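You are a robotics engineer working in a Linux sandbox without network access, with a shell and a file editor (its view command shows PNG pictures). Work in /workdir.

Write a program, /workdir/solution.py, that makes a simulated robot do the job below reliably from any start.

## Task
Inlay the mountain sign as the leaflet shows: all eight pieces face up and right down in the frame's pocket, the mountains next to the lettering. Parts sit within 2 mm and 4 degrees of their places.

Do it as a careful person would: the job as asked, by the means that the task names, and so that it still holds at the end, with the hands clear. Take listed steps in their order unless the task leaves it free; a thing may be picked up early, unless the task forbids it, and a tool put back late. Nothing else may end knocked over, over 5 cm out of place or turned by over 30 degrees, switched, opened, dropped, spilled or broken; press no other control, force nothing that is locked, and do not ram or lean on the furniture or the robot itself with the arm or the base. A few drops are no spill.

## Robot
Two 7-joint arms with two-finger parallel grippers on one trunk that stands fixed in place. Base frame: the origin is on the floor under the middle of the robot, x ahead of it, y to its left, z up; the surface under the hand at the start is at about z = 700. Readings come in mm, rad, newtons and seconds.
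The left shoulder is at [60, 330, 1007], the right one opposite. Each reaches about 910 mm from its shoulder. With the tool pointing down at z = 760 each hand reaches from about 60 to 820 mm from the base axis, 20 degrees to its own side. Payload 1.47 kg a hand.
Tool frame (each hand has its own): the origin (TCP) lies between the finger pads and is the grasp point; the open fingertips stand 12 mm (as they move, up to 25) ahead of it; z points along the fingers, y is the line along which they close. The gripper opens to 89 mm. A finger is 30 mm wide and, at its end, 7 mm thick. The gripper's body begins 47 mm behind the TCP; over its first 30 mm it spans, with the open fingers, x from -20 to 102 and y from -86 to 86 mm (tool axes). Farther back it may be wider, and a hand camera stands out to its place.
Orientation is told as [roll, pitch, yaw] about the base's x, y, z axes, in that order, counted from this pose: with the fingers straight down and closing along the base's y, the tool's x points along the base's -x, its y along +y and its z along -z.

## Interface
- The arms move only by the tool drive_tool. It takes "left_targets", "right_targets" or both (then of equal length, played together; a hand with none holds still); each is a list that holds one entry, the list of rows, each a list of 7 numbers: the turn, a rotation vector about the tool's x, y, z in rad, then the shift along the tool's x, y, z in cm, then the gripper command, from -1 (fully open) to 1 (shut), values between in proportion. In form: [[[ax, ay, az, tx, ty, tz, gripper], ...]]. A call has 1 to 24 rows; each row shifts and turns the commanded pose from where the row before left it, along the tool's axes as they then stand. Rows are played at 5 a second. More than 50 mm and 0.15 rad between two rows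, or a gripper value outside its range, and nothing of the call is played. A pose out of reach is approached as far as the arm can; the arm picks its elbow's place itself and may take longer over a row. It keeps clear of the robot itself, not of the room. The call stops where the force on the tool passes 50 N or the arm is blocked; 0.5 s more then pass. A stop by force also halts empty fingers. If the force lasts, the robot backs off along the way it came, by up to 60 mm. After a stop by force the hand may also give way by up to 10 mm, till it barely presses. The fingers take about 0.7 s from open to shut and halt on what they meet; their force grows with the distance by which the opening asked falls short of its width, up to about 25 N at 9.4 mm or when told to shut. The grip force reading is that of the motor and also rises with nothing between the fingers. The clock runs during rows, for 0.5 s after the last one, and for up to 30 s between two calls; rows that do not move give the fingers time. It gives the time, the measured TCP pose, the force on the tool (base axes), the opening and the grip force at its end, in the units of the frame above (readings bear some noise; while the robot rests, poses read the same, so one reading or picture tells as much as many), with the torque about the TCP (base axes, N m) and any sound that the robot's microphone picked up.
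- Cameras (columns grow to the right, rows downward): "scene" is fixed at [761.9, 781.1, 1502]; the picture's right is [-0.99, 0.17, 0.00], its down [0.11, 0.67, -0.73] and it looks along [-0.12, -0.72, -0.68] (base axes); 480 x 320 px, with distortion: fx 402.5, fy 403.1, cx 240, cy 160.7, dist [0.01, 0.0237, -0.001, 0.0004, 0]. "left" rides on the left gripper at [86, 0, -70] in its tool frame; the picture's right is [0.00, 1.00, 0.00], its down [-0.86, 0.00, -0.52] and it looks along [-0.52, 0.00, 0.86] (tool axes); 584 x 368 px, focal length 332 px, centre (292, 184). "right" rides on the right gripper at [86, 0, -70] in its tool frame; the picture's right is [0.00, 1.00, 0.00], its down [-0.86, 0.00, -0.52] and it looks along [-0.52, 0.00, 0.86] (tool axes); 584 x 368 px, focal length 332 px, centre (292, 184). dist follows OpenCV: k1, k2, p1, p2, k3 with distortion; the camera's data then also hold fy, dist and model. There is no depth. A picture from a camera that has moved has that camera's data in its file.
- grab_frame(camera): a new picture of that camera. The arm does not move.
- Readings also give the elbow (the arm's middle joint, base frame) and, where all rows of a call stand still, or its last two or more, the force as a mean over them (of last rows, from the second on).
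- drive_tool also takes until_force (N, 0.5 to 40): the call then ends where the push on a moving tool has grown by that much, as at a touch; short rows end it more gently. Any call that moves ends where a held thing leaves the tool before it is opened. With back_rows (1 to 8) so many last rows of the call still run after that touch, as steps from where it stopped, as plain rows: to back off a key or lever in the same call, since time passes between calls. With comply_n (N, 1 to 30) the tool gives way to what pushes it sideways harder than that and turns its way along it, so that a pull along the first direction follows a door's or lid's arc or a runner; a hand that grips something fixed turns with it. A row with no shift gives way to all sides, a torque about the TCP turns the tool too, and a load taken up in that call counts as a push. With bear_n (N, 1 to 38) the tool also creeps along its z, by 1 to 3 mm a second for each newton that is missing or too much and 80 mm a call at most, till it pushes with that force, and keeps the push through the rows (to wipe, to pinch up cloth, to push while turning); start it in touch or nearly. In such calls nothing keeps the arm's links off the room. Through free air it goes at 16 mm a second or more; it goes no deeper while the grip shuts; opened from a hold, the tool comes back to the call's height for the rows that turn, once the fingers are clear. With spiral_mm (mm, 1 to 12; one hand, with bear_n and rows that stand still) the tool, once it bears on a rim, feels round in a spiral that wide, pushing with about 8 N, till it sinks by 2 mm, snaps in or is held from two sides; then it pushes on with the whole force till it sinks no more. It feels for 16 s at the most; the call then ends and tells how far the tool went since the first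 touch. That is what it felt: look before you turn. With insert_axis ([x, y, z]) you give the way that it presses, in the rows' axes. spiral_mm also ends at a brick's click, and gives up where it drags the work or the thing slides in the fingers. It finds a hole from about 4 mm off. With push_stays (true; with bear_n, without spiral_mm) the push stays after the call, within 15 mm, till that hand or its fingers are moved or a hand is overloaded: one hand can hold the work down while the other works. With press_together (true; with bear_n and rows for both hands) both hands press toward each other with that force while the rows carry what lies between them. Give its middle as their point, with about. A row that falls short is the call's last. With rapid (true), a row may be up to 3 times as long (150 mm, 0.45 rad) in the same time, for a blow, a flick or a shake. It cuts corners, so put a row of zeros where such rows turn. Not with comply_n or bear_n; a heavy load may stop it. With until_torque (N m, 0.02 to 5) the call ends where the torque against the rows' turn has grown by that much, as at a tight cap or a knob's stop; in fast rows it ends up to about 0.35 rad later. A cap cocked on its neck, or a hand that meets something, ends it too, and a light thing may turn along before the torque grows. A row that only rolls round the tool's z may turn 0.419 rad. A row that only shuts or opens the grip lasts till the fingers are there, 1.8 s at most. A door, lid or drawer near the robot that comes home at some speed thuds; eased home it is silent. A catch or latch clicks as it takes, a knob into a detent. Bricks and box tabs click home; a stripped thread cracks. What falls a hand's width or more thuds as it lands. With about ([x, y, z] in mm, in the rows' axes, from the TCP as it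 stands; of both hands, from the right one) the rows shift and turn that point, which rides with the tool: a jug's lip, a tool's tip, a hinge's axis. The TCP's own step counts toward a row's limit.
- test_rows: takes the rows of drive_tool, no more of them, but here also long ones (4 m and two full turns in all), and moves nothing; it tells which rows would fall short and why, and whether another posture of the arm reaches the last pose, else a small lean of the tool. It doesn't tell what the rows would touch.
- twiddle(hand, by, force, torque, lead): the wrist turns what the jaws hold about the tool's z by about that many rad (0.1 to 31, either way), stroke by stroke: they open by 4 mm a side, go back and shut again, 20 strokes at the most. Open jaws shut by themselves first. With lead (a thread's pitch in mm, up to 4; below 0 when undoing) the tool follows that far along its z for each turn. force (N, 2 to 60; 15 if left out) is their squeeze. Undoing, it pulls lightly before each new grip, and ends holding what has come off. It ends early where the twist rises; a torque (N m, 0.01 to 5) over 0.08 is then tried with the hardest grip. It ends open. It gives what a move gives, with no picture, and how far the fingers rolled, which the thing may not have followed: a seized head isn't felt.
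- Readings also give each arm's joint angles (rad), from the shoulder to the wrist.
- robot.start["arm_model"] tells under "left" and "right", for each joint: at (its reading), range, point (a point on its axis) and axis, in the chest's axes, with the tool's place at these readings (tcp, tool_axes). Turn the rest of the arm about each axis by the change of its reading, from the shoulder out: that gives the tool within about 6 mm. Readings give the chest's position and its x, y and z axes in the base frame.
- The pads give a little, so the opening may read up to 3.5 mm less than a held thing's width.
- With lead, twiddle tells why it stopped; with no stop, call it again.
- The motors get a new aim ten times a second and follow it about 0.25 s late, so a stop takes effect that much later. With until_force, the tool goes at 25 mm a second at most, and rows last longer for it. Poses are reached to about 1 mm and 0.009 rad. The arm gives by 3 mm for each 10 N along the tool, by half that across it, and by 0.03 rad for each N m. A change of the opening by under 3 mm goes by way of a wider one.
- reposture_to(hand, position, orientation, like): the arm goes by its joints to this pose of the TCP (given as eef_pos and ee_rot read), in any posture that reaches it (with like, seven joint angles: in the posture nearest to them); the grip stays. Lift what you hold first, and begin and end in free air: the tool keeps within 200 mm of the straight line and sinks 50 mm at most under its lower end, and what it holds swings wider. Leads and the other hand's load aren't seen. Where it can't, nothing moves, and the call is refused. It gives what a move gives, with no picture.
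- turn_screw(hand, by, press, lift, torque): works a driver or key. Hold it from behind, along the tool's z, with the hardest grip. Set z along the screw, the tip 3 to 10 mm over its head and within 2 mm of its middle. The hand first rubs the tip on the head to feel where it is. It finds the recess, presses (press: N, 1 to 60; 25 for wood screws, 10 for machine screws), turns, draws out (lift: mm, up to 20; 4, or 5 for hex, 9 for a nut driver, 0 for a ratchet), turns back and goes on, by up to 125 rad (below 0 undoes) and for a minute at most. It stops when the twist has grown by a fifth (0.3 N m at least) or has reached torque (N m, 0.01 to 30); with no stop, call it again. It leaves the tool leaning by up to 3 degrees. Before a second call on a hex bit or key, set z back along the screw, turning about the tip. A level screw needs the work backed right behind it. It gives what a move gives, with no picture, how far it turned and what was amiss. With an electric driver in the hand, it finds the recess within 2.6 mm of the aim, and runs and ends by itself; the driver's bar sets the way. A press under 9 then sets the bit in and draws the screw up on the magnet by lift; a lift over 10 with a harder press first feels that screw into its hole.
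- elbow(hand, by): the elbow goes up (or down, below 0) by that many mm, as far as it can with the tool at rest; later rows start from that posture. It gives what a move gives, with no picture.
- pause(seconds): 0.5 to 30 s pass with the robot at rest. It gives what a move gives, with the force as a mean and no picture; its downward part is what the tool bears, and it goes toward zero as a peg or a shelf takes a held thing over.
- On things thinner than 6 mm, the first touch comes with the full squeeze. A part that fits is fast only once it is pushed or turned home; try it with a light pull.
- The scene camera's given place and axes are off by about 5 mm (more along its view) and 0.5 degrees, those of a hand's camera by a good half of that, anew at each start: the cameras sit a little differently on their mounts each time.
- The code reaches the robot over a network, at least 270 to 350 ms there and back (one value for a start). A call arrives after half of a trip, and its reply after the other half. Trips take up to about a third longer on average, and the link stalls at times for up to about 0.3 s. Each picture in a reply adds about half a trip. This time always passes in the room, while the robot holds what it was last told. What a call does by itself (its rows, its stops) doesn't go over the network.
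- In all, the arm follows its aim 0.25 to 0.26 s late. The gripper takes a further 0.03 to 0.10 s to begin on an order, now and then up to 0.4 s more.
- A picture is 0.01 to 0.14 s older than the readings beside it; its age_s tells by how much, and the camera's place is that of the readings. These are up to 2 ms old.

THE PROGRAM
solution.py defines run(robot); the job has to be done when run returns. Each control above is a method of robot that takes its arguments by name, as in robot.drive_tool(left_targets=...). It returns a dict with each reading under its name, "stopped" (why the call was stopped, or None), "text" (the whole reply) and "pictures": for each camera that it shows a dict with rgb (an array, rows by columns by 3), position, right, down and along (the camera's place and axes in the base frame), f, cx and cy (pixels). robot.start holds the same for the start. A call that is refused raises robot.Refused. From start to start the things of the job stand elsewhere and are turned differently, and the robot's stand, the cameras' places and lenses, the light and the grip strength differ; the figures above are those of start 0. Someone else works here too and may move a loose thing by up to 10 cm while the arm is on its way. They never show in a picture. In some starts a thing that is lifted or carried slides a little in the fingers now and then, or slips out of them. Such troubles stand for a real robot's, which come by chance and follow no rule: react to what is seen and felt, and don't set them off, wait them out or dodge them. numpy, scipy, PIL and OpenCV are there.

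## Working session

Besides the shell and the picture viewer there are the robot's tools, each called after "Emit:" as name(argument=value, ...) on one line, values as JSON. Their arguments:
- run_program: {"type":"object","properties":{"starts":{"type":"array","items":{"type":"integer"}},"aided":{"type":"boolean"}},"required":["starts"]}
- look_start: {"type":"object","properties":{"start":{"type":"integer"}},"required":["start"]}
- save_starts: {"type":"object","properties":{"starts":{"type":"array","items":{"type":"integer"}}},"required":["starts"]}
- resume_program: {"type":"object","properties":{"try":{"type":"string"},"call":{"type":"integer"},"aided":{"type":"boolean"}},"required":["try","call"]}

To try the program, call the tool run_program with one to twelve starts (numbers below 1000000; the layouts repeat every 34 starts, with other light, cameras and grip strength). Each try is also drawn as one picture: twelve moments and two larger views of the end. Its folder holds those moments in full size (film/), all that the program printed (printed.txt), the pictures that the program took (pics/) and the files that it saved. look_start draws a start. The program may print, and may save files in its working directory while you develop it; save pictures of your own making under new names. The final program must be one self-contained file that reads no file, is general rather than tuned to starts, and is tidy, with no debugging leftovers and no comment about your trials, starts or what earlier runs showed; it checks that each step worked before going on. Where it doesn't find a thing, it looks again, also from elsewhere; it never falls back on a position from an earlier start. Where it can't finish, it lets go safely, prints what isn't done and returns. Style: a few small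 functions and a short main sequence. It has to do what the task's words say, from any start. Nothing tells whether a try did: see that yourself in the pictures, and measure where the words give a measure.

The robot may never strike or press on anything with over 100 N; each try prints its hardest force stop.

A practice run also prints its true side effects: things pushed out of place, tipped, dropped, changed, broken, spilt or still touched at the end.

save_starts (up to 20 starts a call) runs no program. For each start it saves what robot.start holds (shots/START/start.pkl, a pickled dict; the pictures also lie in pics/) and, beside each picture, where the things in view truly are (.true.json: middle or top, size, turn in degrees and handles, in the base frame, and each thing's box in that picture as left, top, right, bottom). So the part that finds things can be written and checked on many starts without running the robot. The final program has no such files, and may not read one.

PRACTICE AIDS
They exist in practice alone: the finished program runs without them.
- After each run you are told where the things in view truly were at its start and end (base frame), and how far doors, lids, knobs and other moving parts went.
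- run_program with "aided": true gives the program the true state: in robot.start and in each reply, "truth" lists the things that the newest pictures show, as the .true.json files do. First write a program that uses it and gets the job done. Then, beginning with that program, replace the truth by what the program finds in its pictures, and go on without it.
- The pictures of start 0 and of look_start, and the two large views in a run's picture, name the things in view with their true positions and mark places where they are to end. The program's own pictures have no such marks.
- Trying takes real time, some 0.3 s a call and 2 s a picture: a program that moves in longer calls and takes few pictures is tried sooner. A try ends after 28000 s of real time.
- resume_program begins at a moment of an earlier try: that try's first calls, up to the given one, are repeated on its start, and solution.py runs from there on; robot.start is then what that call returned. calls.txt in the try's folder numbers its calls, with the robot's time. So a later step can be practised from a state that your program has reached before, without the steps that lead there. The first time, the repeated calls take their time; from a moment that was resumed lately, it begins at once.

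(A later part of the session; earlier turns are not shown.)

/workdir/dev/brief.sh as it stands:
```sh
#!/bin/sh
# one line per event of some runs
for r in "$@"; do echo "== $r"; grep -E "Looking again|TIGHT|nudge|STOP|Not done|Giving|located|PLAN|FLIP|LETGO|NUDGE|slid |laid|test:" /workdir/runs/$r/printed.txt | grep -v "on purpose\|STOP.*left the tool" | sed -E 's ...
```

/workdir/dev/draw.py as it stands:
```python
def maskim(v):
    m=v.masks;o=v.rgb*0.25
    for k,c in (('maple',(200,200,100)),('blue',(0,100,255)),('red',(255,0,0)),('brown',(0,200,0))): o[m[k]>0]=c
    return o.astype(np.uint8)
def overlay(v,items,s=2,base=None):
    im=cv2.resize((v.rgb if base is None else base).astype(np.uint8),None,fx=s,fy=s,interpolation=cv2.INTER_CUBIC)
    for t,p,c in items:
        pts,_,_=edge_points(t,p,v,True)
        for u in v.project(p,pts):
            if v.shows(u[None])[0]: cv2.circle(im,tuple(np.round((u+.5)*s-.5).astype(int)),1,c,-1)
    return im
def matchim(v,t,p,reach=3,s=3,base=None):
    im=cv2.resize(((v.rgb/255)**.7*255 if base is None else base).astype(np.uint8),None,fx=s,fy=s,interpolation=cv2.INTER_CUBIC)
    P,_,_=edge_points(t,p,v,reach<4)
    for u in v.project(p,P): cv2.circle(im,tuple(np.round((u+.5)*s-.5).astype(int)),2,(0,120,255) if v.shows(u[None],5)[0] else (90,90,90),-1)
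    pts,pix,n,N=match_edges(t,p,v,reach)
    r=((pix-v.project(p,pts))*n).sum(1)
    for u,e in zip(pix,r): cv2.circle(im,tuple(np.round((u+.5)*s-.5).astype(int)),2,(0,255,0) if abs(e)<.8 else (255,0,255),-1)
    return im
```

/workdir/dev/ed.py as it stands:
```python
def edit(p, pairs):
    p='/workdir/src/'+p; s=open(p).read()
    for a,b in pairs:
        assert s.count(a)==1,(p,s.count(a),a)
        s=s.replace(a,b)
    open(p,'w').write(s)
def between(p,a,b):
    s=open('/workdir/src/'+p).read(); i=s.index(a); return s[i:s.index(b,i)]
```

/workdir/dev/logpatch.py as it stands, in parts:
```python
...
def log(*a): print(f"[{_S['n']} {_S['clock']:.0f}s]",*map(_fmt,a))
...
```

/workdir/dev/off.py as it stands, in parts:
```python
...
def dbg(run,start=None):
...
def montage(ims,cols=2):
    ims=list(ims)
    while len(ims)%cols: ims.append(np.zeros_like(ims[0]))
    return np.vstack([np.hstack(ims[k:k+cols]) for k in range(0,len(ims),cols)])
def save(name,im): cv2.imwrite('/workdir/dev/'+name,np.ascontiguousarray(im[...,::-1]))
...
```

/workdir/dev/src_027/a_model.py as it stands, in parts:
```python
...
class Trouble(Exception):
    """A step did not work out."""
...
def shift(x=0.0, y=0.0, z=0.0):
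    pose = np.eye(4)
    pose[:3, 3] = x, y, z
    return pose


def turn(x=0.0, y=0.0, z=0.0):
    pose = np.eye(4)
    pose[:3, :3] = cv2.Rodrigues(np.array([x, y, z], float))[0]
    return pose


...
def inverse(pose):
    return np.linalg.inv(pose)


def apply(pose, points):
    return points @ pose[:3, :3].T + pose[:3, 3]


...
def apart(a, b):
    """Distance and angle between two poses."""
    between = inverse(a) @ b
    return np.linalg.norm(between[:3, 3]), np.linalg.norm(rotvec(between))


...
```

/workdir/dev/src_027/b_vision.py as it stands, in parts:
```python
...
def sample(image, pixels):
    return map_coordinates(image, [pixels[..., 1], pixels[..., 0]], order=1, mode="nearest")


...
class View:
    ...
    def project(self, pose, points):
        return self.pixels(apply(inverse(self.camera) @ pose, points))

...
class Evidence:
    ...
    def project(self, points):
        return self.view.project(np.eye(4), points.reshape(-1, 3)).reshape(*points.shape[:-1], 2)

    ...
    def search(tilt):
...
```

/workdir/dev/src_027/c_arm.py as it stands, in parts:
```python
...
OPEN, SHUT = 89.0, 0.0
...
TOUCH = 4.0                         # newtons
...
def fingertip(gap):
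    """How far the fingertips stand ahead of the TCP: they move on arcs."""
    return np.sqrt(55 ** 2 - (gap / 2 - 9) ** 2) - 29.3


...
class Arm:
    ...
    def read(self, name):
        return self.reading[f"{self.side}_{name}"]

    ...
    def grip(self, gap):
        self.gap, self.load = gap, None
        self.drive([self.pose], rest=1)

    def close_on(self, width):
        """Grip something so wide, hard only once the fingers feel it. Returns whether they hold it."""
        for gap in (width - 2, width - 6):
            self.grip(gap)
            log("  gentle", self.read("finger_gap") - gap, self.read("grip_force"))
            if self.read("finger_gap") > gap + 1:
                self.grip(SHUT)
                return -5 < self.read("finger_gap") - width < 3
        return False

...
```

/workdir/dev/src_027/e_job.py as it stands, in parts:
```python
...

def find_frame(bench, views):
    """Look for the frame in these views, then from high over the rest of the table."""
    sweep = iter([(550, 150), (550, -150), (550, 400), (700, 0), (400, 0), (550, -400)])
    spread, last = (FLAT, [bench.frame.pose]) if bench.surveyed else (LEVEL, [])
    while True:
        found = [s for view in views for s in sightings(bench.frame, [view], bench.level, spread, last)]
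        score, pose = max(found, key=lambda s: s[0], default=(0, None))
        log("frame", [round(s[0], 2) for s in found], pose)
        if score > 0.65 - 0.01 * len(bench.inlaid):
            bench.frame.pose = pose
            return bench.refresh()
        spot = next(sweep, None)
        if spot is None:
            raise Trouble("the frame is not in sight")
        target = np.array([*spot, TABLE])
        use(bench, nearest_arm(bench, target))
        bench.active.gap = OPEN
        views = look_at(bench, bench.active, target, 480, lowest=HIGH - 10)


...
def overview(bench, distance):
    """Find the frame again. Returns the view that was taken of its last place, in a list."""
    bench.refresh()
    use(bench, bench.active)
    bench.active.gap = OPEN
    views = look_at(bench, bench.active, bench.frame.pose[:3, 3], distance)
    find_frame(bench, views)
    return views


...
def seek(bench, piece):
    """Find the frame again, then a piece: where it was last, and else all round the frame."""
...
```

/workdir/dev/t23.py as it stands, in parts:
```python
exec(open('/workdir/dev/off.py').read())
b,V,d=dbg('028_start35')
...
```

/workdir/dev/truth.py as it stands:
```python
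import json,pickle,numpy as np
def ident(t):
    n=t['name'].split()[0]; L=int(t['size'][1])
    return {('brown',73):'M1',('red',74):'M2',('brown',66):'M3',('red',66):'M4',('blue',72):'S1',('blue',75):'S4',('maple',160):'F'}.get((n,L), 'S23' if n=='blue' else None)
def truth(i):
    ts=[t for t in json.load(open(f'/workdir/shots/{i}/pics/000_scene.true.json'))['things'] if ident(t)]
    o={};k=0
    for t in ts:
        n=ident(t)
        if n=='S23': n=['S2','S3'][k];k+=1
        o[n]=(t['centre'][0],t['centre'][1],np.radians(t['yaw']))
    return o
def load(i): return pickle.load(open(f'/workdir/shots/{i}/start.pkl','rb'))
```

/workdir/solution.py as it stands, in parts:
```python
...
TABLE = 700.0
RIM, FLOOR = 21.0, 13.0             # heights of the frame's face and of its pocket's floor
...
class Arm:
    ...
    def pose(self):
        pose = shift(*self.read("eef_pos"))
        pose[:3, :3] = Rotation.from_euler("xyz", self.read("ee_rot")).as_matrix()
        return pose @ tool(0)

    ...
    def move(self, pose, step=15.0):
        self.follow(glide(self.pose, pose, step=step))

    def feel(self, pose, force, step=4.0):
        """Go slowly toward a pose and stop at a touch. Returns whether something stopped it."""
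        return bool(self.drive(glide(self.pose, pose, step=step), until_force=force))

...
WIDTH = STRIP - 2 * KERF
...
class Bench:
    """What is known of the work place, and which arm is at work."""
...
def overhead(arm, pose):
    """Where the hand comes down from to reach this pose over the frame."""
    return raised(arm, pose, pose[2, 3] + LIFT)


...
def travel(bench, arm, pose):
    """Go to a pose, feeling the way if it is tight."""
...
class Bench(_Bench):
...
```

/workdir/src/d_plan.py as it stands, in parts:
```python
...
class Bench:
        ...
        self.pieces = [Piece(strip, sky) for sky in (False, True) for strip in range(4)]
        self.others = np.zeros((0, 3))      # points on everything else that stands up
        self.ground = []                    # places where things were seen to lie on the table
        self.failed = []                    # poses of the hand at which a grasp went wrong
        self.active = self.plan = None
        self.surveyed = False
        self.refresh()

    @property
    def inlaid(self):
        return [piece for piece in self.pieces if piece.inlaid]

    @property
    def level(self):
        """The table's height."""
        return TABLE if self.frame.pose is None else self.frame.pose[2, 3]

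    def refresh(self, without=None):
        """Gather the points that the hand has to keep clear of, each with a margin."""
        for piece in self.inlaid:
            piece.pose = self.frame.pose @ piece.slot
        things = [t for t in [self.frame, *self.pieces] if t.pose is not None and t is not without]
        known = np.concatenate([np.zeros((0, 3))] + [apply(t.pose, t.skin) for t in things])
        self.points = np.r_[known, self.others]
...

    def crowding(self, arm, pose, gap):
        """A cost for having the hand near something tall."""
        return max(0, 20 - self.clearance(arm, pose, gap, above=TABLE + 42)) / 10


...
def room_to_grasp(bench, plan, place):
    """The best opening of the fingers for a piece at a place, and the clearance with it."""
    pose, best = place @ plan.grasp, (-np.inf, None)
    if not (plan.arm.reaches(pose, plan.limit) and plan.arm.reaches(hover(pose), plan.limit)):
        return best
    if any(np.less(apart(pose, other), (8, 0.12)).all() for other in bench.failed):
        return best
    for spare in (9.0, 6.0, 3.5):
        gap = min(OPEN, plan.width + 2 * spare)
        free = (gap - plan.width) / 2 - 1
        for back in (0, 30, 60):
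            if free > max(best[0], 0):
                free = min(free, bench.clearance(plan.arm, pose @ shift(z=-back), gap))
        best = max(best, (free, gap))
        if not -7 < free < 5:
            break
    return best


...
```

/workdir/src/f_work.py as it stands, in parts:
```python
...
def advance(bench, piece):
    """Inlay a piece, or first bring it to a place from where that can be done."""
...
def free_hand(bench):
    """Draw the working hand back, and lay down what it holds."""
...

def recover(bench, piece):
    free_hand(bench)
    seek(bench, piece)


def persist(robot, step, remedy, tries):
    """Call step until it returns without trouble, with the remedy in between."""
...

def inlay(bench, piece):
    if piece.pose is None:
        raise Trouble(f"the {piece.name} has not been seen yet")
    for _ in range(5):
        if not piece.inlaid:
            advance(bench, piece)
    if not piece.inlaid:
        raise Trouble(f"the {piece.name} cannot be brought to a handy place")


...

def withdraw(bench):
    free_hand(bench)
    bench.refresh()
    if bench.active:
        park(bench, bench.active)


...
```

```bash
cd /workdir && dev/brief.sh 029_start35 029_start41 029_start43 029_start46
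```

```text
== 029_start35
[85 133s] NUDGE from <456.8 -292.4 699.5 yaw -122.6 tilt -0.0,0.0>|[85 133s] nudge M1 [3.54 3.54]|[101 loc M1 2.74 0.78 699.5 yaw -123.0 tilt -0.0,0.0>|[101 PLAN M1 right 0.00 39.70 57.70 slot|!!: the M2 has not been seen yet.|[141 loc M2 1.54 0.86 699.5 yaw -155.9 tilt -0.0,-0.0>|[150 loc M2 2.66 0.81 699.5 yaw -157.1 tilt -0.0,0.0>|[150 PLAN M2 right 0.00 39.70 57.70 slot|[165 325s] LETGO M2 [ 3.67 -2.35]|[180 loc M2 2.50 0.80 717.9 yaw -141.6 tilt -1.5,-6.9>|[183 370s] slid 5.69 -0.31 [-1.40 -1.70 5.10]|!!: the M2 is not seen to be right home.|[196 loc M2 2.59 0.71 712.5 yaw -137.5 tilt -0.0,0.0>|[196 PLAN M2 right 1.18 73.56 89.00 table 699.5 tilt 0.0,0.0>|!!: the M2 slipped out of the fingers.|[218 loc M2 2.48 0.70 726.0 yaw -128.3 tilt -38.5,-0.1>|[218 PLAN M2 right 1.14 73.56 89.00 table 699.5 tilt 0.0,0.0>|laid <1.1 0.3 0.3|[233 PLAN M2 right 0.00 39.70 57.70 slot|[259 PLAN M3 right 0.00 39.70 57.70 slot|[272 578s] LETGO M3 [-0.41  4.09]|[286 loc M3 2.54 0.66 712.5 yaw -141.3 tilt -0.0,-0.0>|[289 617s] slid -0.39 -0.29 [1.20 0.00 4.00]|!!: the M3 is not seen to be right home.|[302 loc M3 2.61 0.96 714.1 yaw -141.7 tilt -1.2,0.3>|[305 PLAN M4 right 2.51 65.51 83.51 table 699.5 tilt 0.0,0.0>|laid <-1.1 -0.2 -0.1|[320 PLAN M4 right 0.00 39.70 57.70 slot|[334 720s] LETGO M4 [-3.09  3.51]|[348 loc M4 2.22 0.54 725.7 yaw -141.8 tilt -37.9,0.1>|[357 loc M4 2.21 0.58 727.3 yaw -141.4 tilt -40.0,-0.1>|[357 PLAN M4 right 1.10 65.51 83.51 table 699.5 tilt 0.0,0.0>|laid <-0.2 0.1 2.2|[374 PLAN M4 right 0.00 39.70 57.70 slot|[402 872s] NUDGE from <379.7 -203.2 699.5 yaw -11.3 tilt -0.0,0.0>|[402 872s] nudge S1 [5. 0.]|[418 loc S1 2.92 0.89 699.5 yaw -10.3 tilt 0.0,-0.0>|[418 PLAN S1 right 0.20 39.70 57.70 slot|[432 938s] LETGO S1 [-2.75  3.6 ]|[447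 loc S1 2.63 0.82 721.2 yaw -140.9 tilt -0.4,-1.1>|[447 PLAN S1 right 0.00 39.70 57.70 slot|[484 PLAN S2 left 0.31 39.70 57.70 table 699.5 tilt 0.0,0.0>|laid <-0.4 0.4 0.2|[504 PLAN S2 right 0.40 39.70 57.70 slot|[519 1109s] LETGO S2 [-0.63  2.56]|[536 loc S2 2.41 0.70 717.8 yaw -141.1 tilt -2.6,6.1>|[539 1156s] slid 5.75 5.68 [-0.50 -1.70 3.40]|!!: the S2 is not seen to be right home.|[552 loc S2 2.50 0.80 717.6 yaw -141.3 tilt -2.7,5.5>|[552 PLAN S2 right 2.61 39.70 57.70 table 699.5 tilt 0.0,0.0>|laid <-0.6 0.5 1.2|[570 PLAN S2 right 0.00 39.70 57.70 slot|[598 1279s] NUDGE from <712.3 -94.7 699.5 yaw -164.5 tilt -0.0,-0.0>|[598 1279s] nudge S3 [0. 0.]|[614 loc S3 2.87 0.80 699.5 yaw -164.4 tilt -0.0,-0.0>|[614 PLAN S3 right 0.00 39.70 57.70 slot|[626 1341s] LETGO S3 [-0.25 -1.98]|[640 loc S3 2.37 0.76 712.5 yaw -141.6 tilt 0.0,-0.0>|[643 PLAN S4 right 0.02 39.70 57.70 slot|!!: the S4 slipped out of the fingers.|[668 loc S4 2.94 0.79 699.5 yaw -156.3 tilt -0.0,0.0>|[668 PLAN S4 right 0.03 39.70 57.70 slot|

== 029_start41
!!: the M1 has not been seen yet.|[98 loc M1 2.64 0.87 699.4 yaw -129.1 tilt 0.0,-0.0>|[98 PLAN M1 right 0.00 39.70 57.70 slot|[113 209s] LETGO M1 [ 5.53 -0.48]|[128 loc M1 2.70 0.70 712.4 yaw -124.9 tilt 0.0,-0.0>|[131 255s] slid -0.10 -0.14 [1.40 -1.50 4.30]|!!: the M1 is not seen to be right home.|[144 loc M1 2.70 0.75 712.4 yaw -124.6 tilt 0.0,0.0>|[158 PLAN M2 left 0.90 39.70 57.70 slot|!!: the M2 slipped out of the fingers.|[180 loc M2 2.71 0.79 699.4 yaw -156.9 tilt -0.0,-0.0>|[180 PLAN M2 left 0.20 39.70 57.70 slot|[193 390s] LETGO M2 [-1.86  1.3 ]|[207 loc M2 2.66 0.73 712.4 yaw -130.0 tilt -0.0,-0.0>|[208 PLAN M2 right 3.12 73.56 89.00 table 699.4 tilt 0.0,0.0>|laid <-1.0 -0.0 0.2|[224 PLAN M2 right 0.20 39.70 57.70 slot|[253 518s] NUDGE from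 <461.6 -21.6 699.4 yaw -135.2 tilt 0.0,-0.0>|[253 518s] nudge M3 [0. 0.]|[269 loc M3 2.86 0.91 699.5 yaw -135.5 tilt -0.0,-0.0>|[269 PLAN M3 right 0.00 39.70 57.70 slot|[280 578s] LETGO M3 [1.31 2.92]|[295 loc M3 2.31 0.49 712.5 yaw -124.5 tilt 0.0,0.0>|[304 loc M3 2.32 0.56 712.5 yaw -124.6 tilt 0.0,-0.0>|[307 646s] NUDGE from <771.6 36.8 699.5 yaw -121.3 tilt -0.0,0.0>|[308 650s] nudge M4 [-10.61 -10.61]|[325 loc M4 2.71 0.92 700.3 yaw -122.4 tilt -0.5,1.4>|[326 PLAN M4 left 0.95 39.70 57.70 slot|[352 PLAN S1 right 0.87 39.70 57.70 slot|[383 PLAN S2 left 0.31 39.70 57.70 table 699.6 tilt 0.0,0.0>|laid <0.7 0.3 0.0|[403 PLAN S2 right 0.40 39.70 57.70 slot|[434 901s] NUDGE from <713.0 97.4 699.5 yaw -124.7 tilt -0.0,-0.0>|[435 906s] nudge S3 [0. 0.]|[451 loc S3 3.02 0.89 699.5 yaw -124.5 tilt -0.0,-0.0>|[451 PLAN S3 left 1.35 39.70 57.70 slot|!!: the S3 slipped out of the fingers.|[475 loc S3 3.08 0.95 699.5 yaw -123.4 tilt -0.0,0.0>|[475 PLAN S3 left 1.35 39.70 57.70 slot|[502 PLAN S4 right 0.40 39.70 57.70 slot|

== 029_start43
[84 PLAN M1 right 0.51 39.70 57.70 slot|!!: the M1 is not where it was.|[105 loc M1 2.91 0.85 699.2 yaw -134.4 tilt -0.0,-0.0>|[105 PLAN M1 right 0.52 39.70 57.70 slot|[144 PLAN M2 left 0.70 39.70 57.70 slot|[171 316s] NUDGE from <464.1 83.8 699.2 yaw -124.9 tilt -0.0,0.0>|[171 316s] nudge M3 [5. 0.]|[187 loc M3 2.93 0.93 699.2 yaw -124.5 tilt 0.0,-0.0>|[187 PLAN M3 left 0.00 39.70 57.70 slot|[199 382s] LETGO M3 [-0.19 -2.07]|[215 loc M3 2.69 0.81 712.2 yaw -145.3 tilt -0.0,0.0>|[218 PLAN M4 left 0.95 39.70 57.70 slot|[230 454s] LETGO M4 [ 4.25 -1.09]|[244 loc M4 2.74 0.93 717.7 yaw -145.1 tilt 14.5,-0.1>|[244 PLAN M4 left 1.10 65.51 83.51 table 699.2 tilt 0.0,0.0>|laid <0.3 0.3 1.2|[260 PLAN M4 left 0.00 39.70 57.70 slot|!!: the fingers met something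 beside the M4.|[278 loc M4 2.71 0.78 699.2 yaw -145.1 tilt -0.0,0.0>|[279 PLAN M4 right 0.40 39.70 57.70 slot|  STOP stopped in row 1 (right hand): the force on the tool passed its limit at 50 N (the readings are from after the st|!!: the fingers missed the M4.|[303 loc M4 2.80 0.81 699.2 yaw -148.7 tilt -0.0,-0.0>|[303 PLAN M4 right 0.00 39.70 57.70 slot|  STOP stopped in row 1 (right hand): the force on the tool passed its limit at 50 N (the readings are from after the st|!!: the fingers missed the M4.|[329 loc M4 2.43 0.66 699.2 yaw -148.0 tilt 0.0,-0.0>|[329 PLAN M4 right 0.00 39.70 57.70 slot|  STOP stopped in row 1 (right hand): the force on the tool passed its limit at 50 N (the readings are from after the st|!!: the fingers missed the M4.|[354 loc M4 2.46 0.66 699.2 yaw -147.0 tilt -0.0,-0.0>|[354 PLAN M4 right 0.00 39.70 57.70 slot|  STOP stopped in row 1 (right hand): the force on the tool passed its limit at 50 N (the readings are from after the st|!!: the fingers missed the M4.|[379 loc M4 1.94 0.70 699.2 yaw -146.2 tilt 0.0,-0.0>|[379 PLAN M4 right 0.00 39.70 57.70 slot|  STOP stopped in row 1 (right hand): the force on the tool passed its limit at 50 N (the readings are from after the st|!!: the fingers missed the M4.|[405 loc M4 2.04 0.72 699.2 yaw -147.6 tilt -0.0,0.0>|[406 PLAN M4 left 0.40 39.70 57.70 slot|!!: the fingers met something beside the M4.|[424 loc M4 2.09 0.74 699.2 yaw -148.0 tilt -0.0,-0.0>|[424 PLAN M4 left 0.51 39.70 57.70 slot|!!: the fingers missed the M4.|[448 loc M4 2.74 0.84 699.2 yaw -147.7 tilt 0.0,-0.0>|[448 PLAN M4 left 0.00 39.70 51.70 slot|!!: the fingers met something beside the M4.|Giving up: too many tries.|Not done: the M4 is not inlaid.|Not done: the S1 is not inlaid.|Not done: the S2 is not inlaid.|Not done: the S3 is not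 inlaid.|Not done: the S4 is not inlaid.|

== 029_start46
[84 129s] NUDGE from <468.2 -219.5 699.2 yaw -146.6 tilt -0.0,-0.0>|[84 129s] nudge M1 [-4.62  1.91]|[100 loc M1 2.81 0.88 699.2 yaw -146.4 tilt 0.0,0.0>|[100 PLAN M1 right 0.00 39.70 57.70 slot|[126 PLAN M2 right 0.00 39.70 57.70 slot|[152 PLAN M3 right 0.00 39.70 57.70 slot|[163 303s] LETGO M3 [-2.37  0.51]|[177 loc M3 2.59 0.72 724.2 yaw -128.5 tilt -38.3,-0.6>|[177 PLAN M3 right 1.17 65.61 83.61 table 699.3 tilt 0.0,0.0>|!!: the M3 sits badly in the fingers.|laid <-2.1 0.3 1.3|[204 loc M3 2.87 0.96 699.3 yaw -98.9 tilt -0.0,0.0>|[204 PLAN M3 right 0.00 39.70 57.70 slot|[232 PLAN M4 right 1.17 39.70 57.70 table 699.3 tilt 0.0,0.0>|laid <0.1 -0.3 0.0|[247 PLAN M4 right 0.00 39.70 57.70 slot|!!: the M4 slipped out of the fingers.|[273 loc M4 2.83 0.89 699.3 yaw -119.3 tilt 0.0,0.0>|[273 PLAN M4 right 0.00 39.70 57.70 slot|[305 PLAN S1 right 0.20 39.70 57.70 slot|[339 PLAN S2 left 0.31 39.70 57.70 table 699.3 tilt 0.0,0.0>|laid <-0.6 -0.4 0.7|[356 PLAN S2 right 0.40 39.70 57.70 slot|[367 736s] LETGO S2 [ 2.04 -2.36]|[381 loc S2 2.66 0.66 712.3 yaw -128.2 tilt -0.0,-0.0>|[384 PLAN S3 right 0.95 39.70 57.70 slot|[396 796s] LETGO S3 [-4.55  2.79]|[410 loc S3 2.54 0.86 726.5 yaw -124.0 tilt -25.0,5.6>|[410 PLAN S3 right 1.43 39.70 57.70 table 699.3 tilt 0.0,0.0>|laid <0.5 0.7 0.4|[422 PLAN S3 right 0.00 39.70 57.70 slot|[450 PLAN S4 right 0.14 39.70 57.70 slot|[464 932s] LETGO S4 [-2.36  4.3 ]|[478 loc S4 2.63 0.90 724.1 yaw -127.1 tilt -21.9,7.6>|[478 PLAN S4 right 5.48 39.70 57.70 table 699.3 tilt 0.0,0.0>|laid <0.2 -0.1 0.3|[492 PLAN S4 right 0.00 39.70 57.70 slot|
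```

```bash
cd /workdir && awk '/^\[2(1[5-9]|[2-9][0-9]) /||/Looking|STOP/' runs/029_start43/printed.txt | grep -v rank | sed -n 1,70p | cut -c1-230
```

```text
Looking again: the brown mountain piece 1 is not where it was.
Looking again: let go on purpose.
[215 407s] located brown mountain piece 3 2.69 0.81 <603.1 -25.4 712.2 yaw -145.3 tilt -0.0,0.0> <-1.6 1.4 0.0 yaw -0.3 tilt 0.0,-0.0>
[215 407s] found blue sky piece 4 0.95 <566.1 154.0 699.2 yaw -133.3 tilt -0.0,-0.0>
[215 407s] found blue sky piece 3 0.92 <704.4 163.4 699.2 yaw -147.3 tilt -0.0,-0.0>
[215 407s] found red mountain piece 4 0.85 <781.5 78.6 699.2 yaw -104.0 tilt -0.0,0.0>
[215 407s] found blue sky piece 1 0.83 <393.6 7.6 699.2 yaw -143.0 tilt 0.0,-0.0>
[217 428s] touched -0.00 [1.00 0.20 0.60] stopped in row 13 (left hand): the force on the tool changed by as muc
[218 430s] PLAN red mountain piece 4 left 0.95 39.70 57.70 <2.5 -8.7 45.2 az -90.0 z -0.00,0.21> None
[220 435s]   at left <760.0 81.7 802.8 az 165.7 z 0.20,-0.05> stretch 618 roll -0.11/-0.10
[221 435s]   track red mountain piece 4 [0.88] <0.9 0.1 0.0 yaw 0.1 tilt 0.0,0.0>
[223 440s]   track red mountain piece 4 [0.97] <-0.2 -0.4 0.0 yaw 0.3 tilt 0.0,-0.0>
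[225 443s]   gentle 2.00 5.70
[226 445s] gripped 39.70 39.70 <0.4 0.3 -0.4 yaw 0.1 tilt -0.2,0.3> [0.40 0.00 -0.30]
[228 447s]   watch red mountain piece 4 0.89 <0.1 -0.1 0.0 yaw 0.0 tilt -0.0,-0.5>
[229 451s]   at left <559.1 -39.3 789.3 az 125.0 z 0.13,-0.17> stretch 496 roll 0.43/0.29
[230 454s] LETGO red mountain piece 4 [ 4.25 -1.09]
Looking again: let go on purpose.
[234 462s]   at left <546.5 -103.9 957.8 az 45.1 z 0.00,0.00> stretch 609 roll 1.62/1.47
[235 462s] frame [0.82 0.00] <627.0 -24.6 699.2 yaw -145.1 tilt -0.0,0.0>
[237 467s]   at left <569.7 -71.2 906.2 az 105.0 z 0.05,-0.20> stretch 549 roll 0.76/0.63
[240 472s]   at left <489.0 -87.4 883.5 az 30.0 z 0.13,0.08> stretch 528 roll 1.71/1.53
[244 475s] located red mountain piece 4 2.74 0.93 <562.8 -47.9 717.7 yaw -145.1 tilt 14.5,-0.1> <8.5 0.3 5.4 yaw 0.0 tilt 14.5,-0.1>
[244 475s] found blue sky piece 1 0.92 <394.0 8.0 699.2 yaw -142.6 tilt -0.0,-0.0>
[244 475s] found blue sky piece 2 0.91 <570.5 149.6 699.2 yaw -133.7 tilt -0.0,-0.0>
[244 475s] found blue sky piece 3 0.86 <704.3 163.5 699.2 yaw -147.2 tilt -0.0,0.0>
[244 475s] PLAN red mountain piece 4 left 1.10 65.51 83.51 <-12.2 7.8 31.6 az -0.0 z -0.25,0.00> <466.5 91.4 699.2 yaw -145.1 tilt 0.0,0.0>
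[247 497s]   at left <582.3 -42.9 803.9 az -145.3 z 0.00,0.00> stretch 567 roll -1.23/-1.18
[252 506s]   gentle 1.89 4.50
[253 508s] gripped 65.40 65.51 <0.4 0.1 -0.9 yaw -0.2 tilt 0.4,0.2> [-0.40 0.10 0.10]
[255 510s]   watch red mountain piece 4 0.50 <0.1 -0.4 -0.0 yaw 0.0 tilt -0.0,-0.1>
[255 510s]   slid? 0.50 0.66 <-0.1 -0.3 -0.1 yaw 0.1 tilt -0.4,-0.1>
[256 514s]   at left <474.2 89.7 765.0 az -145.1 z 0.20,0.14> stretch 387 roll -1.61/-1.45
[258 520s] laid <0.3 0.3 1.2 yaw -0.2 tilt -0.3,-0.1>
[260 524s]   at left <468.7 82.6 791.6 az -145.0 z 0.21,0.13> stretch 384 roll -1.59/-1.45
[260 524s] PLAN red mountain piece 4 left 0.00 39.70 57.70 <2.5 -9.2 42.6 az -90.0 z 0.00,0.00> None
[262 528s]   at left <459.6 97.7 801.7 az 125.5 z 0.00,0.01> stretch 389 roll 0.42/0.42
[263 528s]   track red mountain piece 4 [0.96] <-0.2 0.3 0.0 yaw 0.1 tilt -0.0,-0.0>
[265 535s] met <-0.8 -0.6 -3.7 yaw 0.5 tilt -0.0,-0.1> [-0.40 -0.60 1.30]
Looking again: the fingers met something beside the red mountain piece 4.
[268 541s]   at left <549.3 -103.1 960.5 az 45.2 z -0.00,-0.00> stretch 611 roll 1.63/1.55
[269 541s] frame [0.85 0.00 0.00] <627.0 -25.2 699.2 yaw -145.1 tilt -0.0,0.0>
[271 546s]   at left <470.3 66.6 904.0 az 104.8 z 0.05,-0.19> stretch 399 roll 0.93/0.93
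[274 551s]   at left <391.4 49.5 883.6 az 30.0 z 0.13,0.07> stretch 367 roll 1.72/1.73
[278 554s] located red mountain piece 4 2.71 0.78 <467.2 90.7 699.2 yaw -145.1 tilt -0.0,0.0> <7.1 -168.6 -13.0 yaw -0.1 tilt 0.0,-0.0>
[278 554s] found blue sky piece 4 0.91 <567.2 155.1 699.2 yaw -133.8 tilt -0.0,0.0>
[278 554s] found blue sky piece 2 0.89 <682.1 280.0 699.2 yaw -119.7 tilt 0.0,-0.0>
[278 554s] found blue sky piece 1 0.85 <395.0 8.3 699.2 yaw -142.6 tilt -0.0,0.0>
[278 554s] found blue sky piece 3 0.79 <705.6 164.4 699.2 yaw -147.6 tilt -0.0,0.0>
[279 570s]   at left <310.1 345.1 1038.6 az 40.1 z -0.00,-0.00> stretch 328 roll 2.50/2.41
[279 570s] PLAN red mountain piece 4 right 0.40 39.70 57.70 <2.5 -9.2 42.6 az 90.0 z 0.00,0.00> None
[281 575s]   at right <459.3 97.6 802.2 az -55.2 z 0.01,0.00> stretch 510 roll -1.36/-1.22
[282 575s]   track red mountain piece 4 [0.98] <-0.0 0.5 -0.0 yaw 0.1 tilt -0.0,-0.0>
[284 580s]   track red mountain piece 4 [0.84] <0.5 -0.3 -0.0 yaw -0.9 tilt 0.0,0.0>
[288 585s]   gentle 1.20 4.40
  STOP stopped in row 1 (right hand): the force on the tool passed its limit at 50 N (the readings are from after the stop); the commanded pose is now the measured one
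[289 586s] gripped 0.00 39.70 <3.2 2.7 -10.3 yaw 0.0 tilt -0.3,-1.9> [1.30 1.40 2.40]
Looking again: the fingers missed the red mountain piece 4.
[293 594s]   at right <573.1 70.5 953.3 az -59.7 z -0.00,0.00> stretch 606 roll -1.44/-1.35
[294 594s] frame [0.95 0.00 0.00] <628.0 -25.3 699.2 yaw -145.4 tilt -0.0,0.0>
[296 598s]   at right <467.2 110.7 895.8 az -90.3 z 0.01,0.20> stretch 504 roll -0.89/-0.79
[299 602s]   at right <388.2 111.2 879.7 az -14.9 z 0.14,-0.04> stretch 476 roll -1.80/-1.66
  STOP stopped in row 1 (right hand): the force on the tool passed its limit at 50 N (the readings are from after the stop); the commanded pose is now the measured one
Looking again: the fingers missed the red mountain piece 4.
  STOP stopped in row 1 (right hand): the force on the tool passed its limit at 50 N (the readings are from after the stop); the commanded pose is now the measured one
Looking again: the fingers missed the red mountain piece 4.
  STOP stopped in row 1 (right hand): the force on the tool passed its limit at 50 N (the readings are from after the stop); the commanded pose is now the measured one
Looking again: the fingers missed the red mountain piece 4.
  STOP stopped in row 1 (right hand): the force on the tool passed its limit at 50 N (the readings are from after the stop); the commanded pose is now the measured one
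Looking again: the fingers missed the red mountain piece 4.
```

```bash
cd /workdir && cat > dev/t24.py <<'E'
exec(open('/workdir/dev/off.py').read())
b,V,d=dbg(sys.argv[1])
lo,hi=int(sys.argv[2]),int(sys.argv[3])
ims=[]
for v in V:
    if lo<=v.n<=hi:
        im=np.ascontiguousarray(v.rgb.astype(np.uint8)); cv2.putText(im,str(v.n),(5,20),0,.7,(255,0,255),2); ims.append(im)
save('x.png',montage(ims[:9],3))
E
python3 dev/t24.py 029_start43 238 278
```

```text
(no output)
```

View /workdir/dev/x.png

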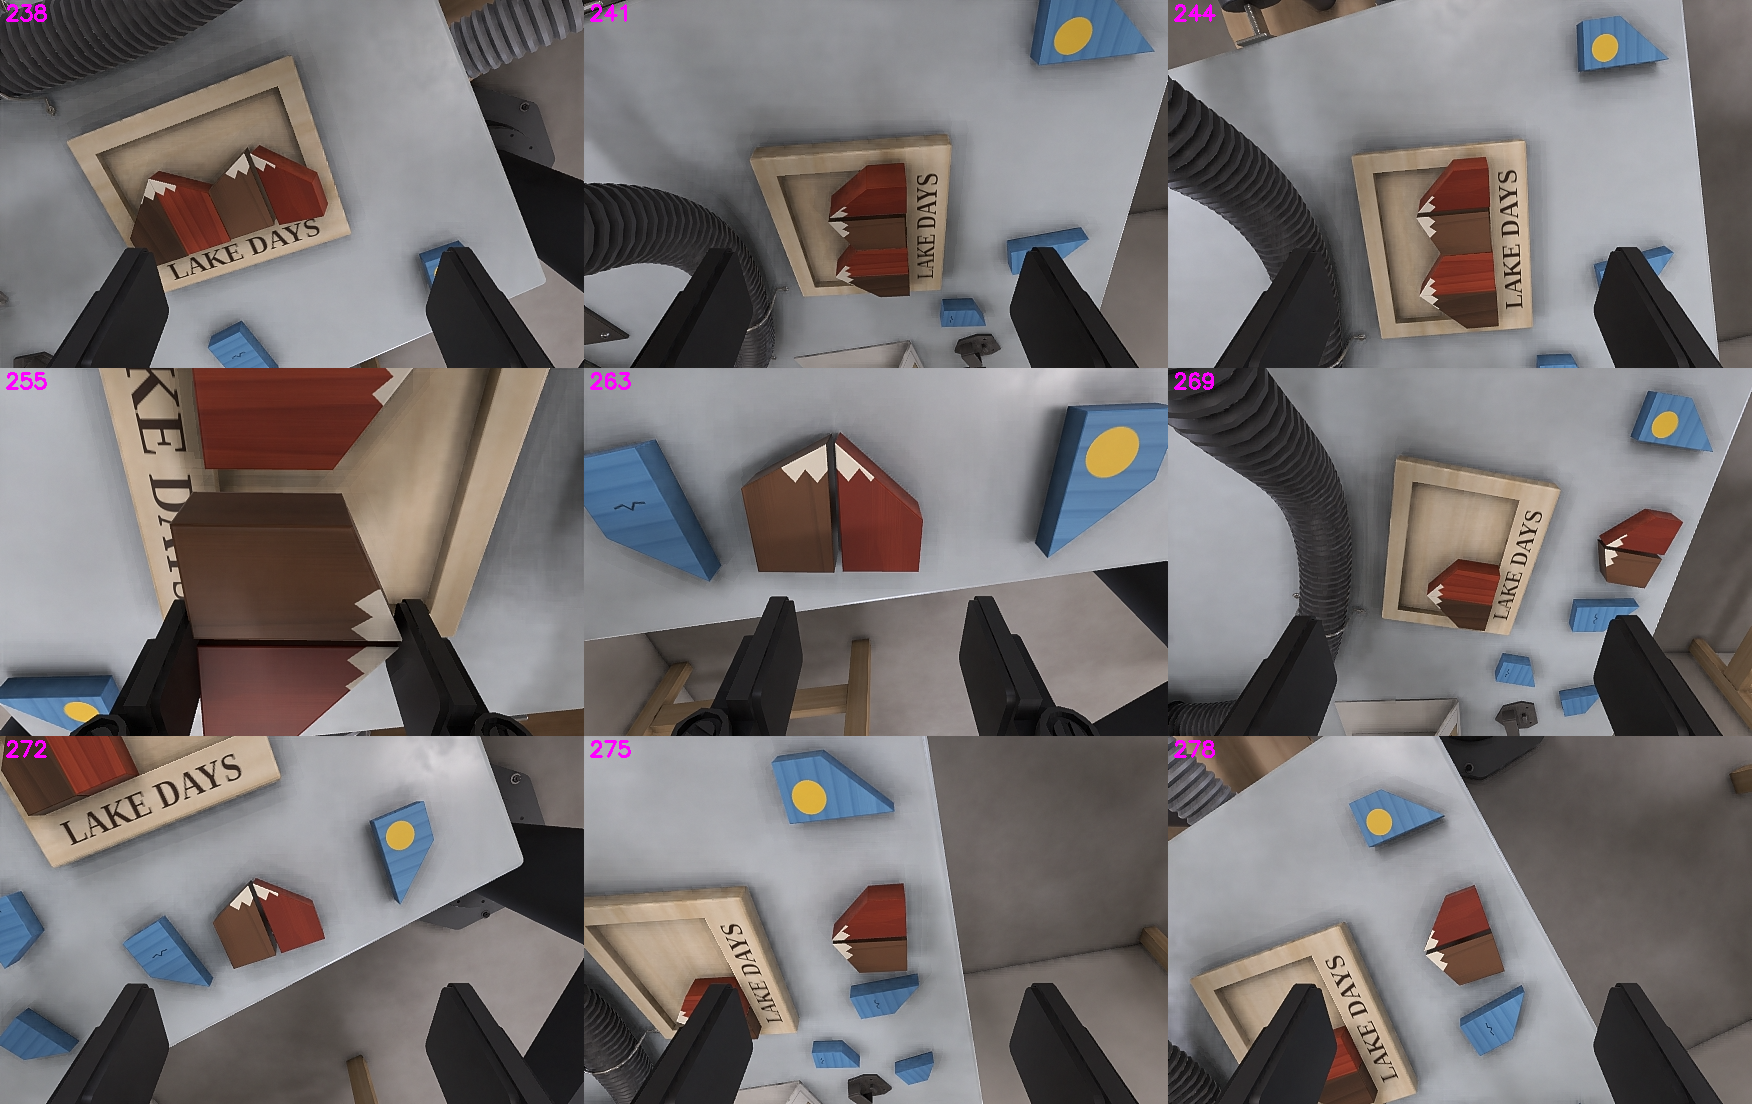

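```bash
cd /workdir && cat > dev/t25.py <<'E'
import glob,re,numpy as np
rows=[]
for f in sorted(glob.glob('runs/02[4-9]_*/printed.txt')):
    L=open(f).read().split('\n')
    for i,l in enumerate(L):
        m=re.search(r'gripped (\S+) (\S+) <(\S+) (\S+) (\S+) .*> \[(.*)\]',l)
        if m:
            g,w,x,y,z=map(float,m.groups()[:5]); F=list(map(float,m[6].split()))
            ok='missed' not in L[i+1]
            rows.append((F[2],np.hypot(F[0],F[1]),g,w,z,ok,f[5:17],l[:12]))
print(len(rows))
for r in sorted(rows,reverse=True)[:25]: print(r)
print('missed'); 
for r in rows:
    if not r[5]: print(r)
E
python3 dev/t25.py; grep -h " met " runs/02[4-9]_*/printed.txt | cut -c1-120
```

```text
416
(4.3, np.float64(1.252996408614167), 69.4, 69.3, -1.8, False, '026_start56/', '[342 637s] g')
(4.3, np.float64(1.0295630140987), 40.0, 39.7, -1.9, False, '028_start40/', '[453 989s] g')
(3.5, np.float64(1.2206555615733703), 39.8, 39.7, -0.5, True, '026_start34/', '[420 860s] g')
(3.1, np.float64(0.7615773105863908), 39.4, 39.7, -0.4, True, '028_start37/', '[190 412s] g')
(3.0, np.float64(1.3341664064126335), 39.6, 39.7, -0.7, True, '028_start37/', '[339 739s] g')
(3.0, np.float64(1.3341664064126335), 39.5, 39.7, -0.3, True, '026_start39/', '[194 370s] g')
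(3.0, np.float64(0.7280109889280518), 39.6, 39.7, -0.8, True, '025_start3/p', '[357 680s] g')
(2.9, np.float64(0.41231056256176607), 39.2, 39.7, 0.3, True, '025_start0/p', '[212 402s] g')
(2.8, np.float64(0.6324555320336759), 39.6, 39.7, 0.0, True, '028_start37/', '[408 881s] g')
(2.8, np.float64(0.31622776601683794), 39.7, 39.7, -0.6, True, '029_start35/', '[495 1057s] ')
(2.6, np.float64(0.6708203932499369), 39.5, 39.7, -1.2, True, '029_start41/', '[166 329s] g')
(2.5, np.float64(0.9899494936611665), 39.8, 39.7, -0.7, True, '027_start36/', '[485 998s] g')
(2.5, np.float64(0.7615773105863908), 39.8, 39.7, 0.1, True, '026_start51/', '[437 872s] g')
(2.5, np.float64(0.6708203932499369), 39.3, 39.7, -1.0, True, '029_start46/', '[282 573s] g')
(2.5, np.float64(0.447213595499958), 39.7, 39.7, -0.9, True, '025_start15/', '[133 266s] g')
(2.4, np.float64(1.91049731745428), 0.0, 39.7, -10.3, False, '029_start43/', '[289 586s] g')
(2.4, np.float64(1.5297058540778354), 39.7, 39.7, -0.4, True, '028_start38/', '[404 883s] g')
(2.3, np.float64(1.118033988749895), 39.6, 39.7, -1.0, True, '027_start53/', '[281 591s] g')
(2.3, np.float64(0.5385164807134504), 39.5, 39.7, -0.5, True, '025_start15/', '[396 771s] g')
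(2.2, np.float64(0.7280109889280518), 0.0, 39.7, -6.4, False, '029_start43/', '[340 694s] g')
(1.7, np.float64(0.58309518948453), 73.7, 73.48, -0.4, True, '025_start0/p', '[94 174s] gr')
(1.5, np.float64(0.4242640687119285), 76.5, 76.59, -0.6, True, '028_start38/', '[300 665s] g')
(1.4, np.float64(1.3038404810405297), 39.7, 39.7, -0.4, True, '026_start34/', '[184 387s] g')
(1.4, np.float64(0.6082762530298219), 39.4, 39.7, -0.4, True, '026_start34/', '[300 628s] g')
(1.4, np.float64(0.3605551275463989), 39.7, 39.7, -0.4, True, '029_start41/', '[276 569s] g')
missed
(4.3, np.float64(1.252996408614167), 69.4, 69.3, -1.8, False, '026_start56/', '[342 637s] g')
(-0.3, np.float64(1.7029386365926402), 48.9, 48.7, -1.3, False, '028_start38/', '[239 508s] g')
(4.3, np.float64(1.0295630140987), 40.0, 39.7, -1.9, False, '028_start40/', '[453 989s] g')
(0.4, np.float64(0.223606797749979), 48.2, 47.98, -1.8, False, '028_start41/', '[431 908s] g')
(2.4, np.float64(1.91049731745428), 0.0, 39.7, -10.3, False, '029_start43/', '[289 586s] g')
(-0.1, np.float64(0.5), 0.0, 39.7, -6.6, False, '029_start43/', '[315 642s] g')
(2.2, np.float64(0.7280109889280518), 0.0, 39.7, -6.4, False, '029_start43/', '[340 694s] g')
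(-1.1, np.float64(0.7071067811865475), 0.2, 39.7, -7.0, False, '029_start43/', '[365 741s] g')
(0.6, np.float64(0.58309518948453), 0.1, 39.7, -6.3, False, '029_start43/', '[390 796s] g')
(0.5, np.float64(0.58309518948453), 0.1, 39.7, -6.1, False, '029_start43/', '[434 893s] g')
[308 589s] met <0.1 0.9 -4.6 yaw 0.2 tilt -0.0,0.1> [-0.50 -0.30 0.00]
Looking again: the fingers met something beside the blue sky piece 3.
[90 156s] met <0.0 -0.8 -56.8 yaw 0.3 tilt 0.0,-0.5> [-2.70 1.90 1.10]
Looking again: the fingers met something beside the brown mountain piece 1.
[471 1029s] met <0.8 0.4 -4.0 yaw 0.0 tilt 0.2,-0.2> [0.40 1.30 0.40]
Looking again: the fingers met something beside the blue sky piece 3.
[265 535s] met <-0.8 -0.6 -3.7 yaw 0.5 tilt -0.0,-0.1> [-0.40 -0.60 1.30]
Looking again: the fingers met something beside the red mountain piece 4.
[411 842s] met <1.3 -1.2 -3.5 yaw 0.0 tilt -0.0,0.1> [0.40 -0.40 0.60]
Looking again: the fingers met something beside the red mountain piece 4.
[453 935s] met <1.0 0.1 -4.5 yaw -0.2 tilt 0.1,0.0> [-0.20 0.10 2.50]
Looking again: the fingers met something beside the red mountain piece 4.
```

```bash
cd /workdir && cat > dev/t26.py <<'E'
exec(open('/workdir/dev/off.py').read())
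import re
full=[];empty=[]
for f in sorted(glob.glob('/workdir/runs/02[6-9]_*/printed.txt')):
    run=f.split('/')[-2]
    b,V,d=dbg(run); L=open(f).read().split('\n')
    byn={v.n:v for v in V}
    cur=0
    for l in L:
        m=re.search(r'PLAN \w+ (sky|mountain) piece (\d)',l)
        if m: cur=int(m[2])-1+4*(m[1]=='sky')
        m=re.match(r'\[(\d+) \d+s\] frame \[.*\] <(\S+) (\S+) (\S+) yaw (\S+)',l)
        if m and int(m[1])>84 and int(m[1]) in byn:
            v=byn[int(m[1])]; fp=shift(*map(float,m.groups()[1:4]))@turn(z=np.radians(float(m[5])))
            last=v is V[-1]
            for k,p in enumerate(b.pieces):
                s=sample(v.masks['maple'],v.project(fp@p.slot,p.face)).mean()
                if k<cur or (last and 'Giving' not in L[-8]+L[-9]+L[-7]): full.append((round(float(s),2),run,m[1],k))
                elif k==cur+1: empty.append((round(float(s),2),run,m[1],k))
print(len(full),sorted(full)[::-1][:25]); print(len(empty),np.percentile([e[0] for e in empty],[1,5,10,25,50,75]))
E
python3 dev/t26.py
```

```text
894 [(1.0, '029_start43', '395', 2), (1.0, '029_start43', '294', 2), (0.93, '029_start43', '370', 2), (0.93, '029_start43', '345', 2), (0.93, '029_start43', '320', 2), (0.73, '029_start43', '269', 2), (0.72, '029_start43', '439', 2), (0.72, '029_start43', '415', 2), (0.14, '028_start35', '290', 0), (0.14, '027_start36', '523', 0), (0.13, '028_start38', '222', 0), (0.12, '029_start35', '293', 0), (0.12, '028_start38', '246', 0), (0.12, '028_start38', '206', 0), (0.12, '028_start35', '355', 2), (0.11, '028_start35', '364', 2), (0.11, '028_start35', '346', 2), (0.1, '029_start35', '527', 0), (0.1, '029_start35', '438', 0), (0.1, '029_start35', '277', 0), (0.1, '029_start35', '187', 0), (0.1, '028_start40', '237', 0), (0.1, '028_start38', '283',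 0), (0.1, '028_start37', '300', 2), (0.1, '028_start35', '373', 2)]
178 [0.51 0.68 0.74 0.84 0.95 1.  ]
```

```bash
cd /workdir && python3 - <<'E'
exec(open('dev/ed.py').read())
edit('c_arm.py',[
("""            if self.read("finger_gap") > gap + 1:
                self.grip(SHUT)
""","""            if self.read("wrist_force")[2] > 1.5 * TOUCH:
                break                       # a fingertip stands on something
            if self.read("finger_gap") > gap + 1:
                self.grip(SHUT)
"""),
])
edit('d_plan.py',[
("""    @property
    def level(self):
""","""    @property
    def due(self):
        \"\"\"The next piece in the leaflet's order, or None.\"\"\"
        return next((piece for piece in self.pieces if not piece.inlaid), None)

    @property
    def level(self):
"""),
("""    def crowding(self, arm, pose, gap):
""","""    def catches(self, pose, width):
        \"\"\"Whether the fingers would meet anything else as they shut to this width.\"\"\"
        x, y, z = apply(inverse(pose), self.points).T
        return ((np.abs(x) < 16) & (np.abs(np.abs(y) - width / 2 - 3) < 6) & (z < fingertip(width) - 2)
                & (z > -20)).any()

    def crowding(self, arm, pose, gap):
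"""),
("""    if any(np.less(apart(pose, other), (8, 0.12)).all() for other in bench.failed):
        return best
""","""    failed = any(np.less(apart(pose, other), (8, 0.12)).all() for other in bench.failed)
    if failed or bench.catches(pose, plan.width):
        return best
"""),
])
edit('e_job.py',[
("""    \"\"\"Find the frame again. Returns the view that was taken of its last place, in a list.\"\"\"
""","""    \"\"\"Find the frame again and note slots that have become empty. Returns the view, in a list.\"\"\"
"""),
("""    find_frame(bench, views)
    return views
""","""    find_frame(bench, views)
    for view, piece in itertools.product(views, bench.inlaid):
        if sample(view.masks["maple"], view.project(piece.pose, piece.face)).mean() > 0.5:
            log("EMPTY", piece.name)
            piece.pose, piece.inlaid, piece.pressed = None, False, False
    bench.refresh()
    return views
"""),
])
edit('f_work.py',[
("""def recover(bench, piece):
    free_hand(bench)
    seek(bench, piece)
""","""def recover(bench):
    free_hand(bench)
    if bench.due:
        seek(bench, bench.due)
"""),
(between('f_work.py','def inlay(bench, piece):','def withdraw'),
'''def inlay(bench):
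    """Inlay the piece that is due."""
    piece = bench.due
    if piece and piece.pose is None:
        raise Trouble(f"the {piece.name} has to be found first")
    for _ in range(5):
        if piece and piece is bench.due:
            advance(bench, piece)
    if piece and piece is bench.due:
        raise Trouble(f"the {piece.name} cannot be brought to a handy place")


def inlay_all(robot, bench):
    for _ in 2 * bench.pieces:
        persist(robot, lambda: inlay(bench), lambda: recover(bench), 10)


'''),
])
E
sed -i 's/|LETGO|/|LETGO|EMPTY|/' dev/brief.sh; grep -n "def inlay" -A22 src/f_work.py | head -40
```

```text
266:def inlay(bench):
267-    """Inlay the piece that is due."""
268-    piece = bench.due
269-    if piece and piece.pose is None:
270-        raise Trouble(f"the {piece.name} has to be found first")
271-    for _ in range(5):
272-        if piece and piece is bench.due:
273-            advance(bench, piece)
274-    if piece and piece is bench.due:
275-        raise Trouble(f"the {piece.name} cannot be brought to a handy place")
276-
277-
278:def inlay_all(robot, bench):
279-    for _ in 2 * bench.pieces:
280-        persist(robot, lambda: inlay(bench), lambda: recover(bench), 10)
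281-
282-
283-def withdraw(bench):
284-    free_hand(bench)
285-    bench.refresh()
286-    if bench.active:
287-        park(bench, bench.active)
288-
289-
290-def run(robot):
291-    bench = Bench(robot)
292-    try:
293-        persist(robot, lambda: survey(bench), lambda: free_hand(bench), 3)
294-        inlay_all(robot, bench)
295-        persist(robot, lambda: inspect(bench), lambda: free_hand(bench), 3)
296-        inlay_all(robot, bench)
297-    except Trouble as trouble:
298-        print(f"Giving up: {trouble}.")
299-    try:
300-        persist(robot, lambda: withdraw(bench), lambda: None, 3)
```

```bash
cd /workdir && python3 - <<'E'
exec(open('dev/ed.py').read())
edit('f_work.py',[
(between('f_work.py','def inlay(bench):','def inlay_all'),
'''def inlay(bench):
    """Inlay the piece that is due, if there is one."""
    piece = bench.due
    for _ in range(6):
        if piece is None or piece is not bench.due:
            return
        if piece.pose is None:
            raise Trouble(f"the {piece.name} has to be found first")
        advance(bench, piece)
    raise Trouble(f"the {piece.name} cannot be brought to a handy place")


'''),
])
E
cat > dev/main_xcock.py <<'E'

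# ---- practice only: let some pieces go off their slots, so that they lie cocked
_F={}
def _rng(bench): return _F.setdefault('rng',np.random.default_rng(int(abs(bench.frame.pose[0,3]*1000))%9973))
_catches=Bench.catches
def _catches2(s,pose,width):
    if abs(s.frame.pose[1,3]+25)<5 and s.due is s.pieces[3] and 'double' not in _F: return False
    return _catches(s,pose,width)
Bench.catches=_catches2
_lay=lay
def lay(bench,plan,place):
    if ('i',bench.pieces[3].name) in _F: _F['double']=1
    return _lay(bench,plan,place)
_insert=insert
def insert(bench,arm):
    piece=arm.load; rng=_rng(bench)
    if ('i',piece.name) not in _F and (piece.strip==3 or rng.random()<0.35):
        _F['i',piece.name]=1
        a=rng.uniform(0,2*np.pi); off=rng.uniform(2,6)*np.array([np.cos(a),np.sin(a)])
        if piece.strip==3: off=np.array([rng.uniform(3,5),rng.uniform(-1,0.5)])
        hand=lambda h: bench.frame.pose @ shift(*off, RIM - FLOOR + h) @ piece.slot @ piece.grasp
        travel(bench,arm,overhead(arm,hand(FLOOR-RIM)))
        arm.feel(hand(1),TOUCH,step=3.0)
        log("LETGO",piece.name,off)
        piece.pose=arm.pose@inverse(piece.grasp); piece.pose[2,3]=TABLE
        arm.grip(WIDTH+7); arm.move(shift(z=25)@arm.pose)
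        raise Trouble("let go on purpose")
    _F['i',piece.name]=1
    return _insert(bench,arm)
E
./build.sh; cat dev/main_xcock.py >> solution.py
```

```text
(no output)
```

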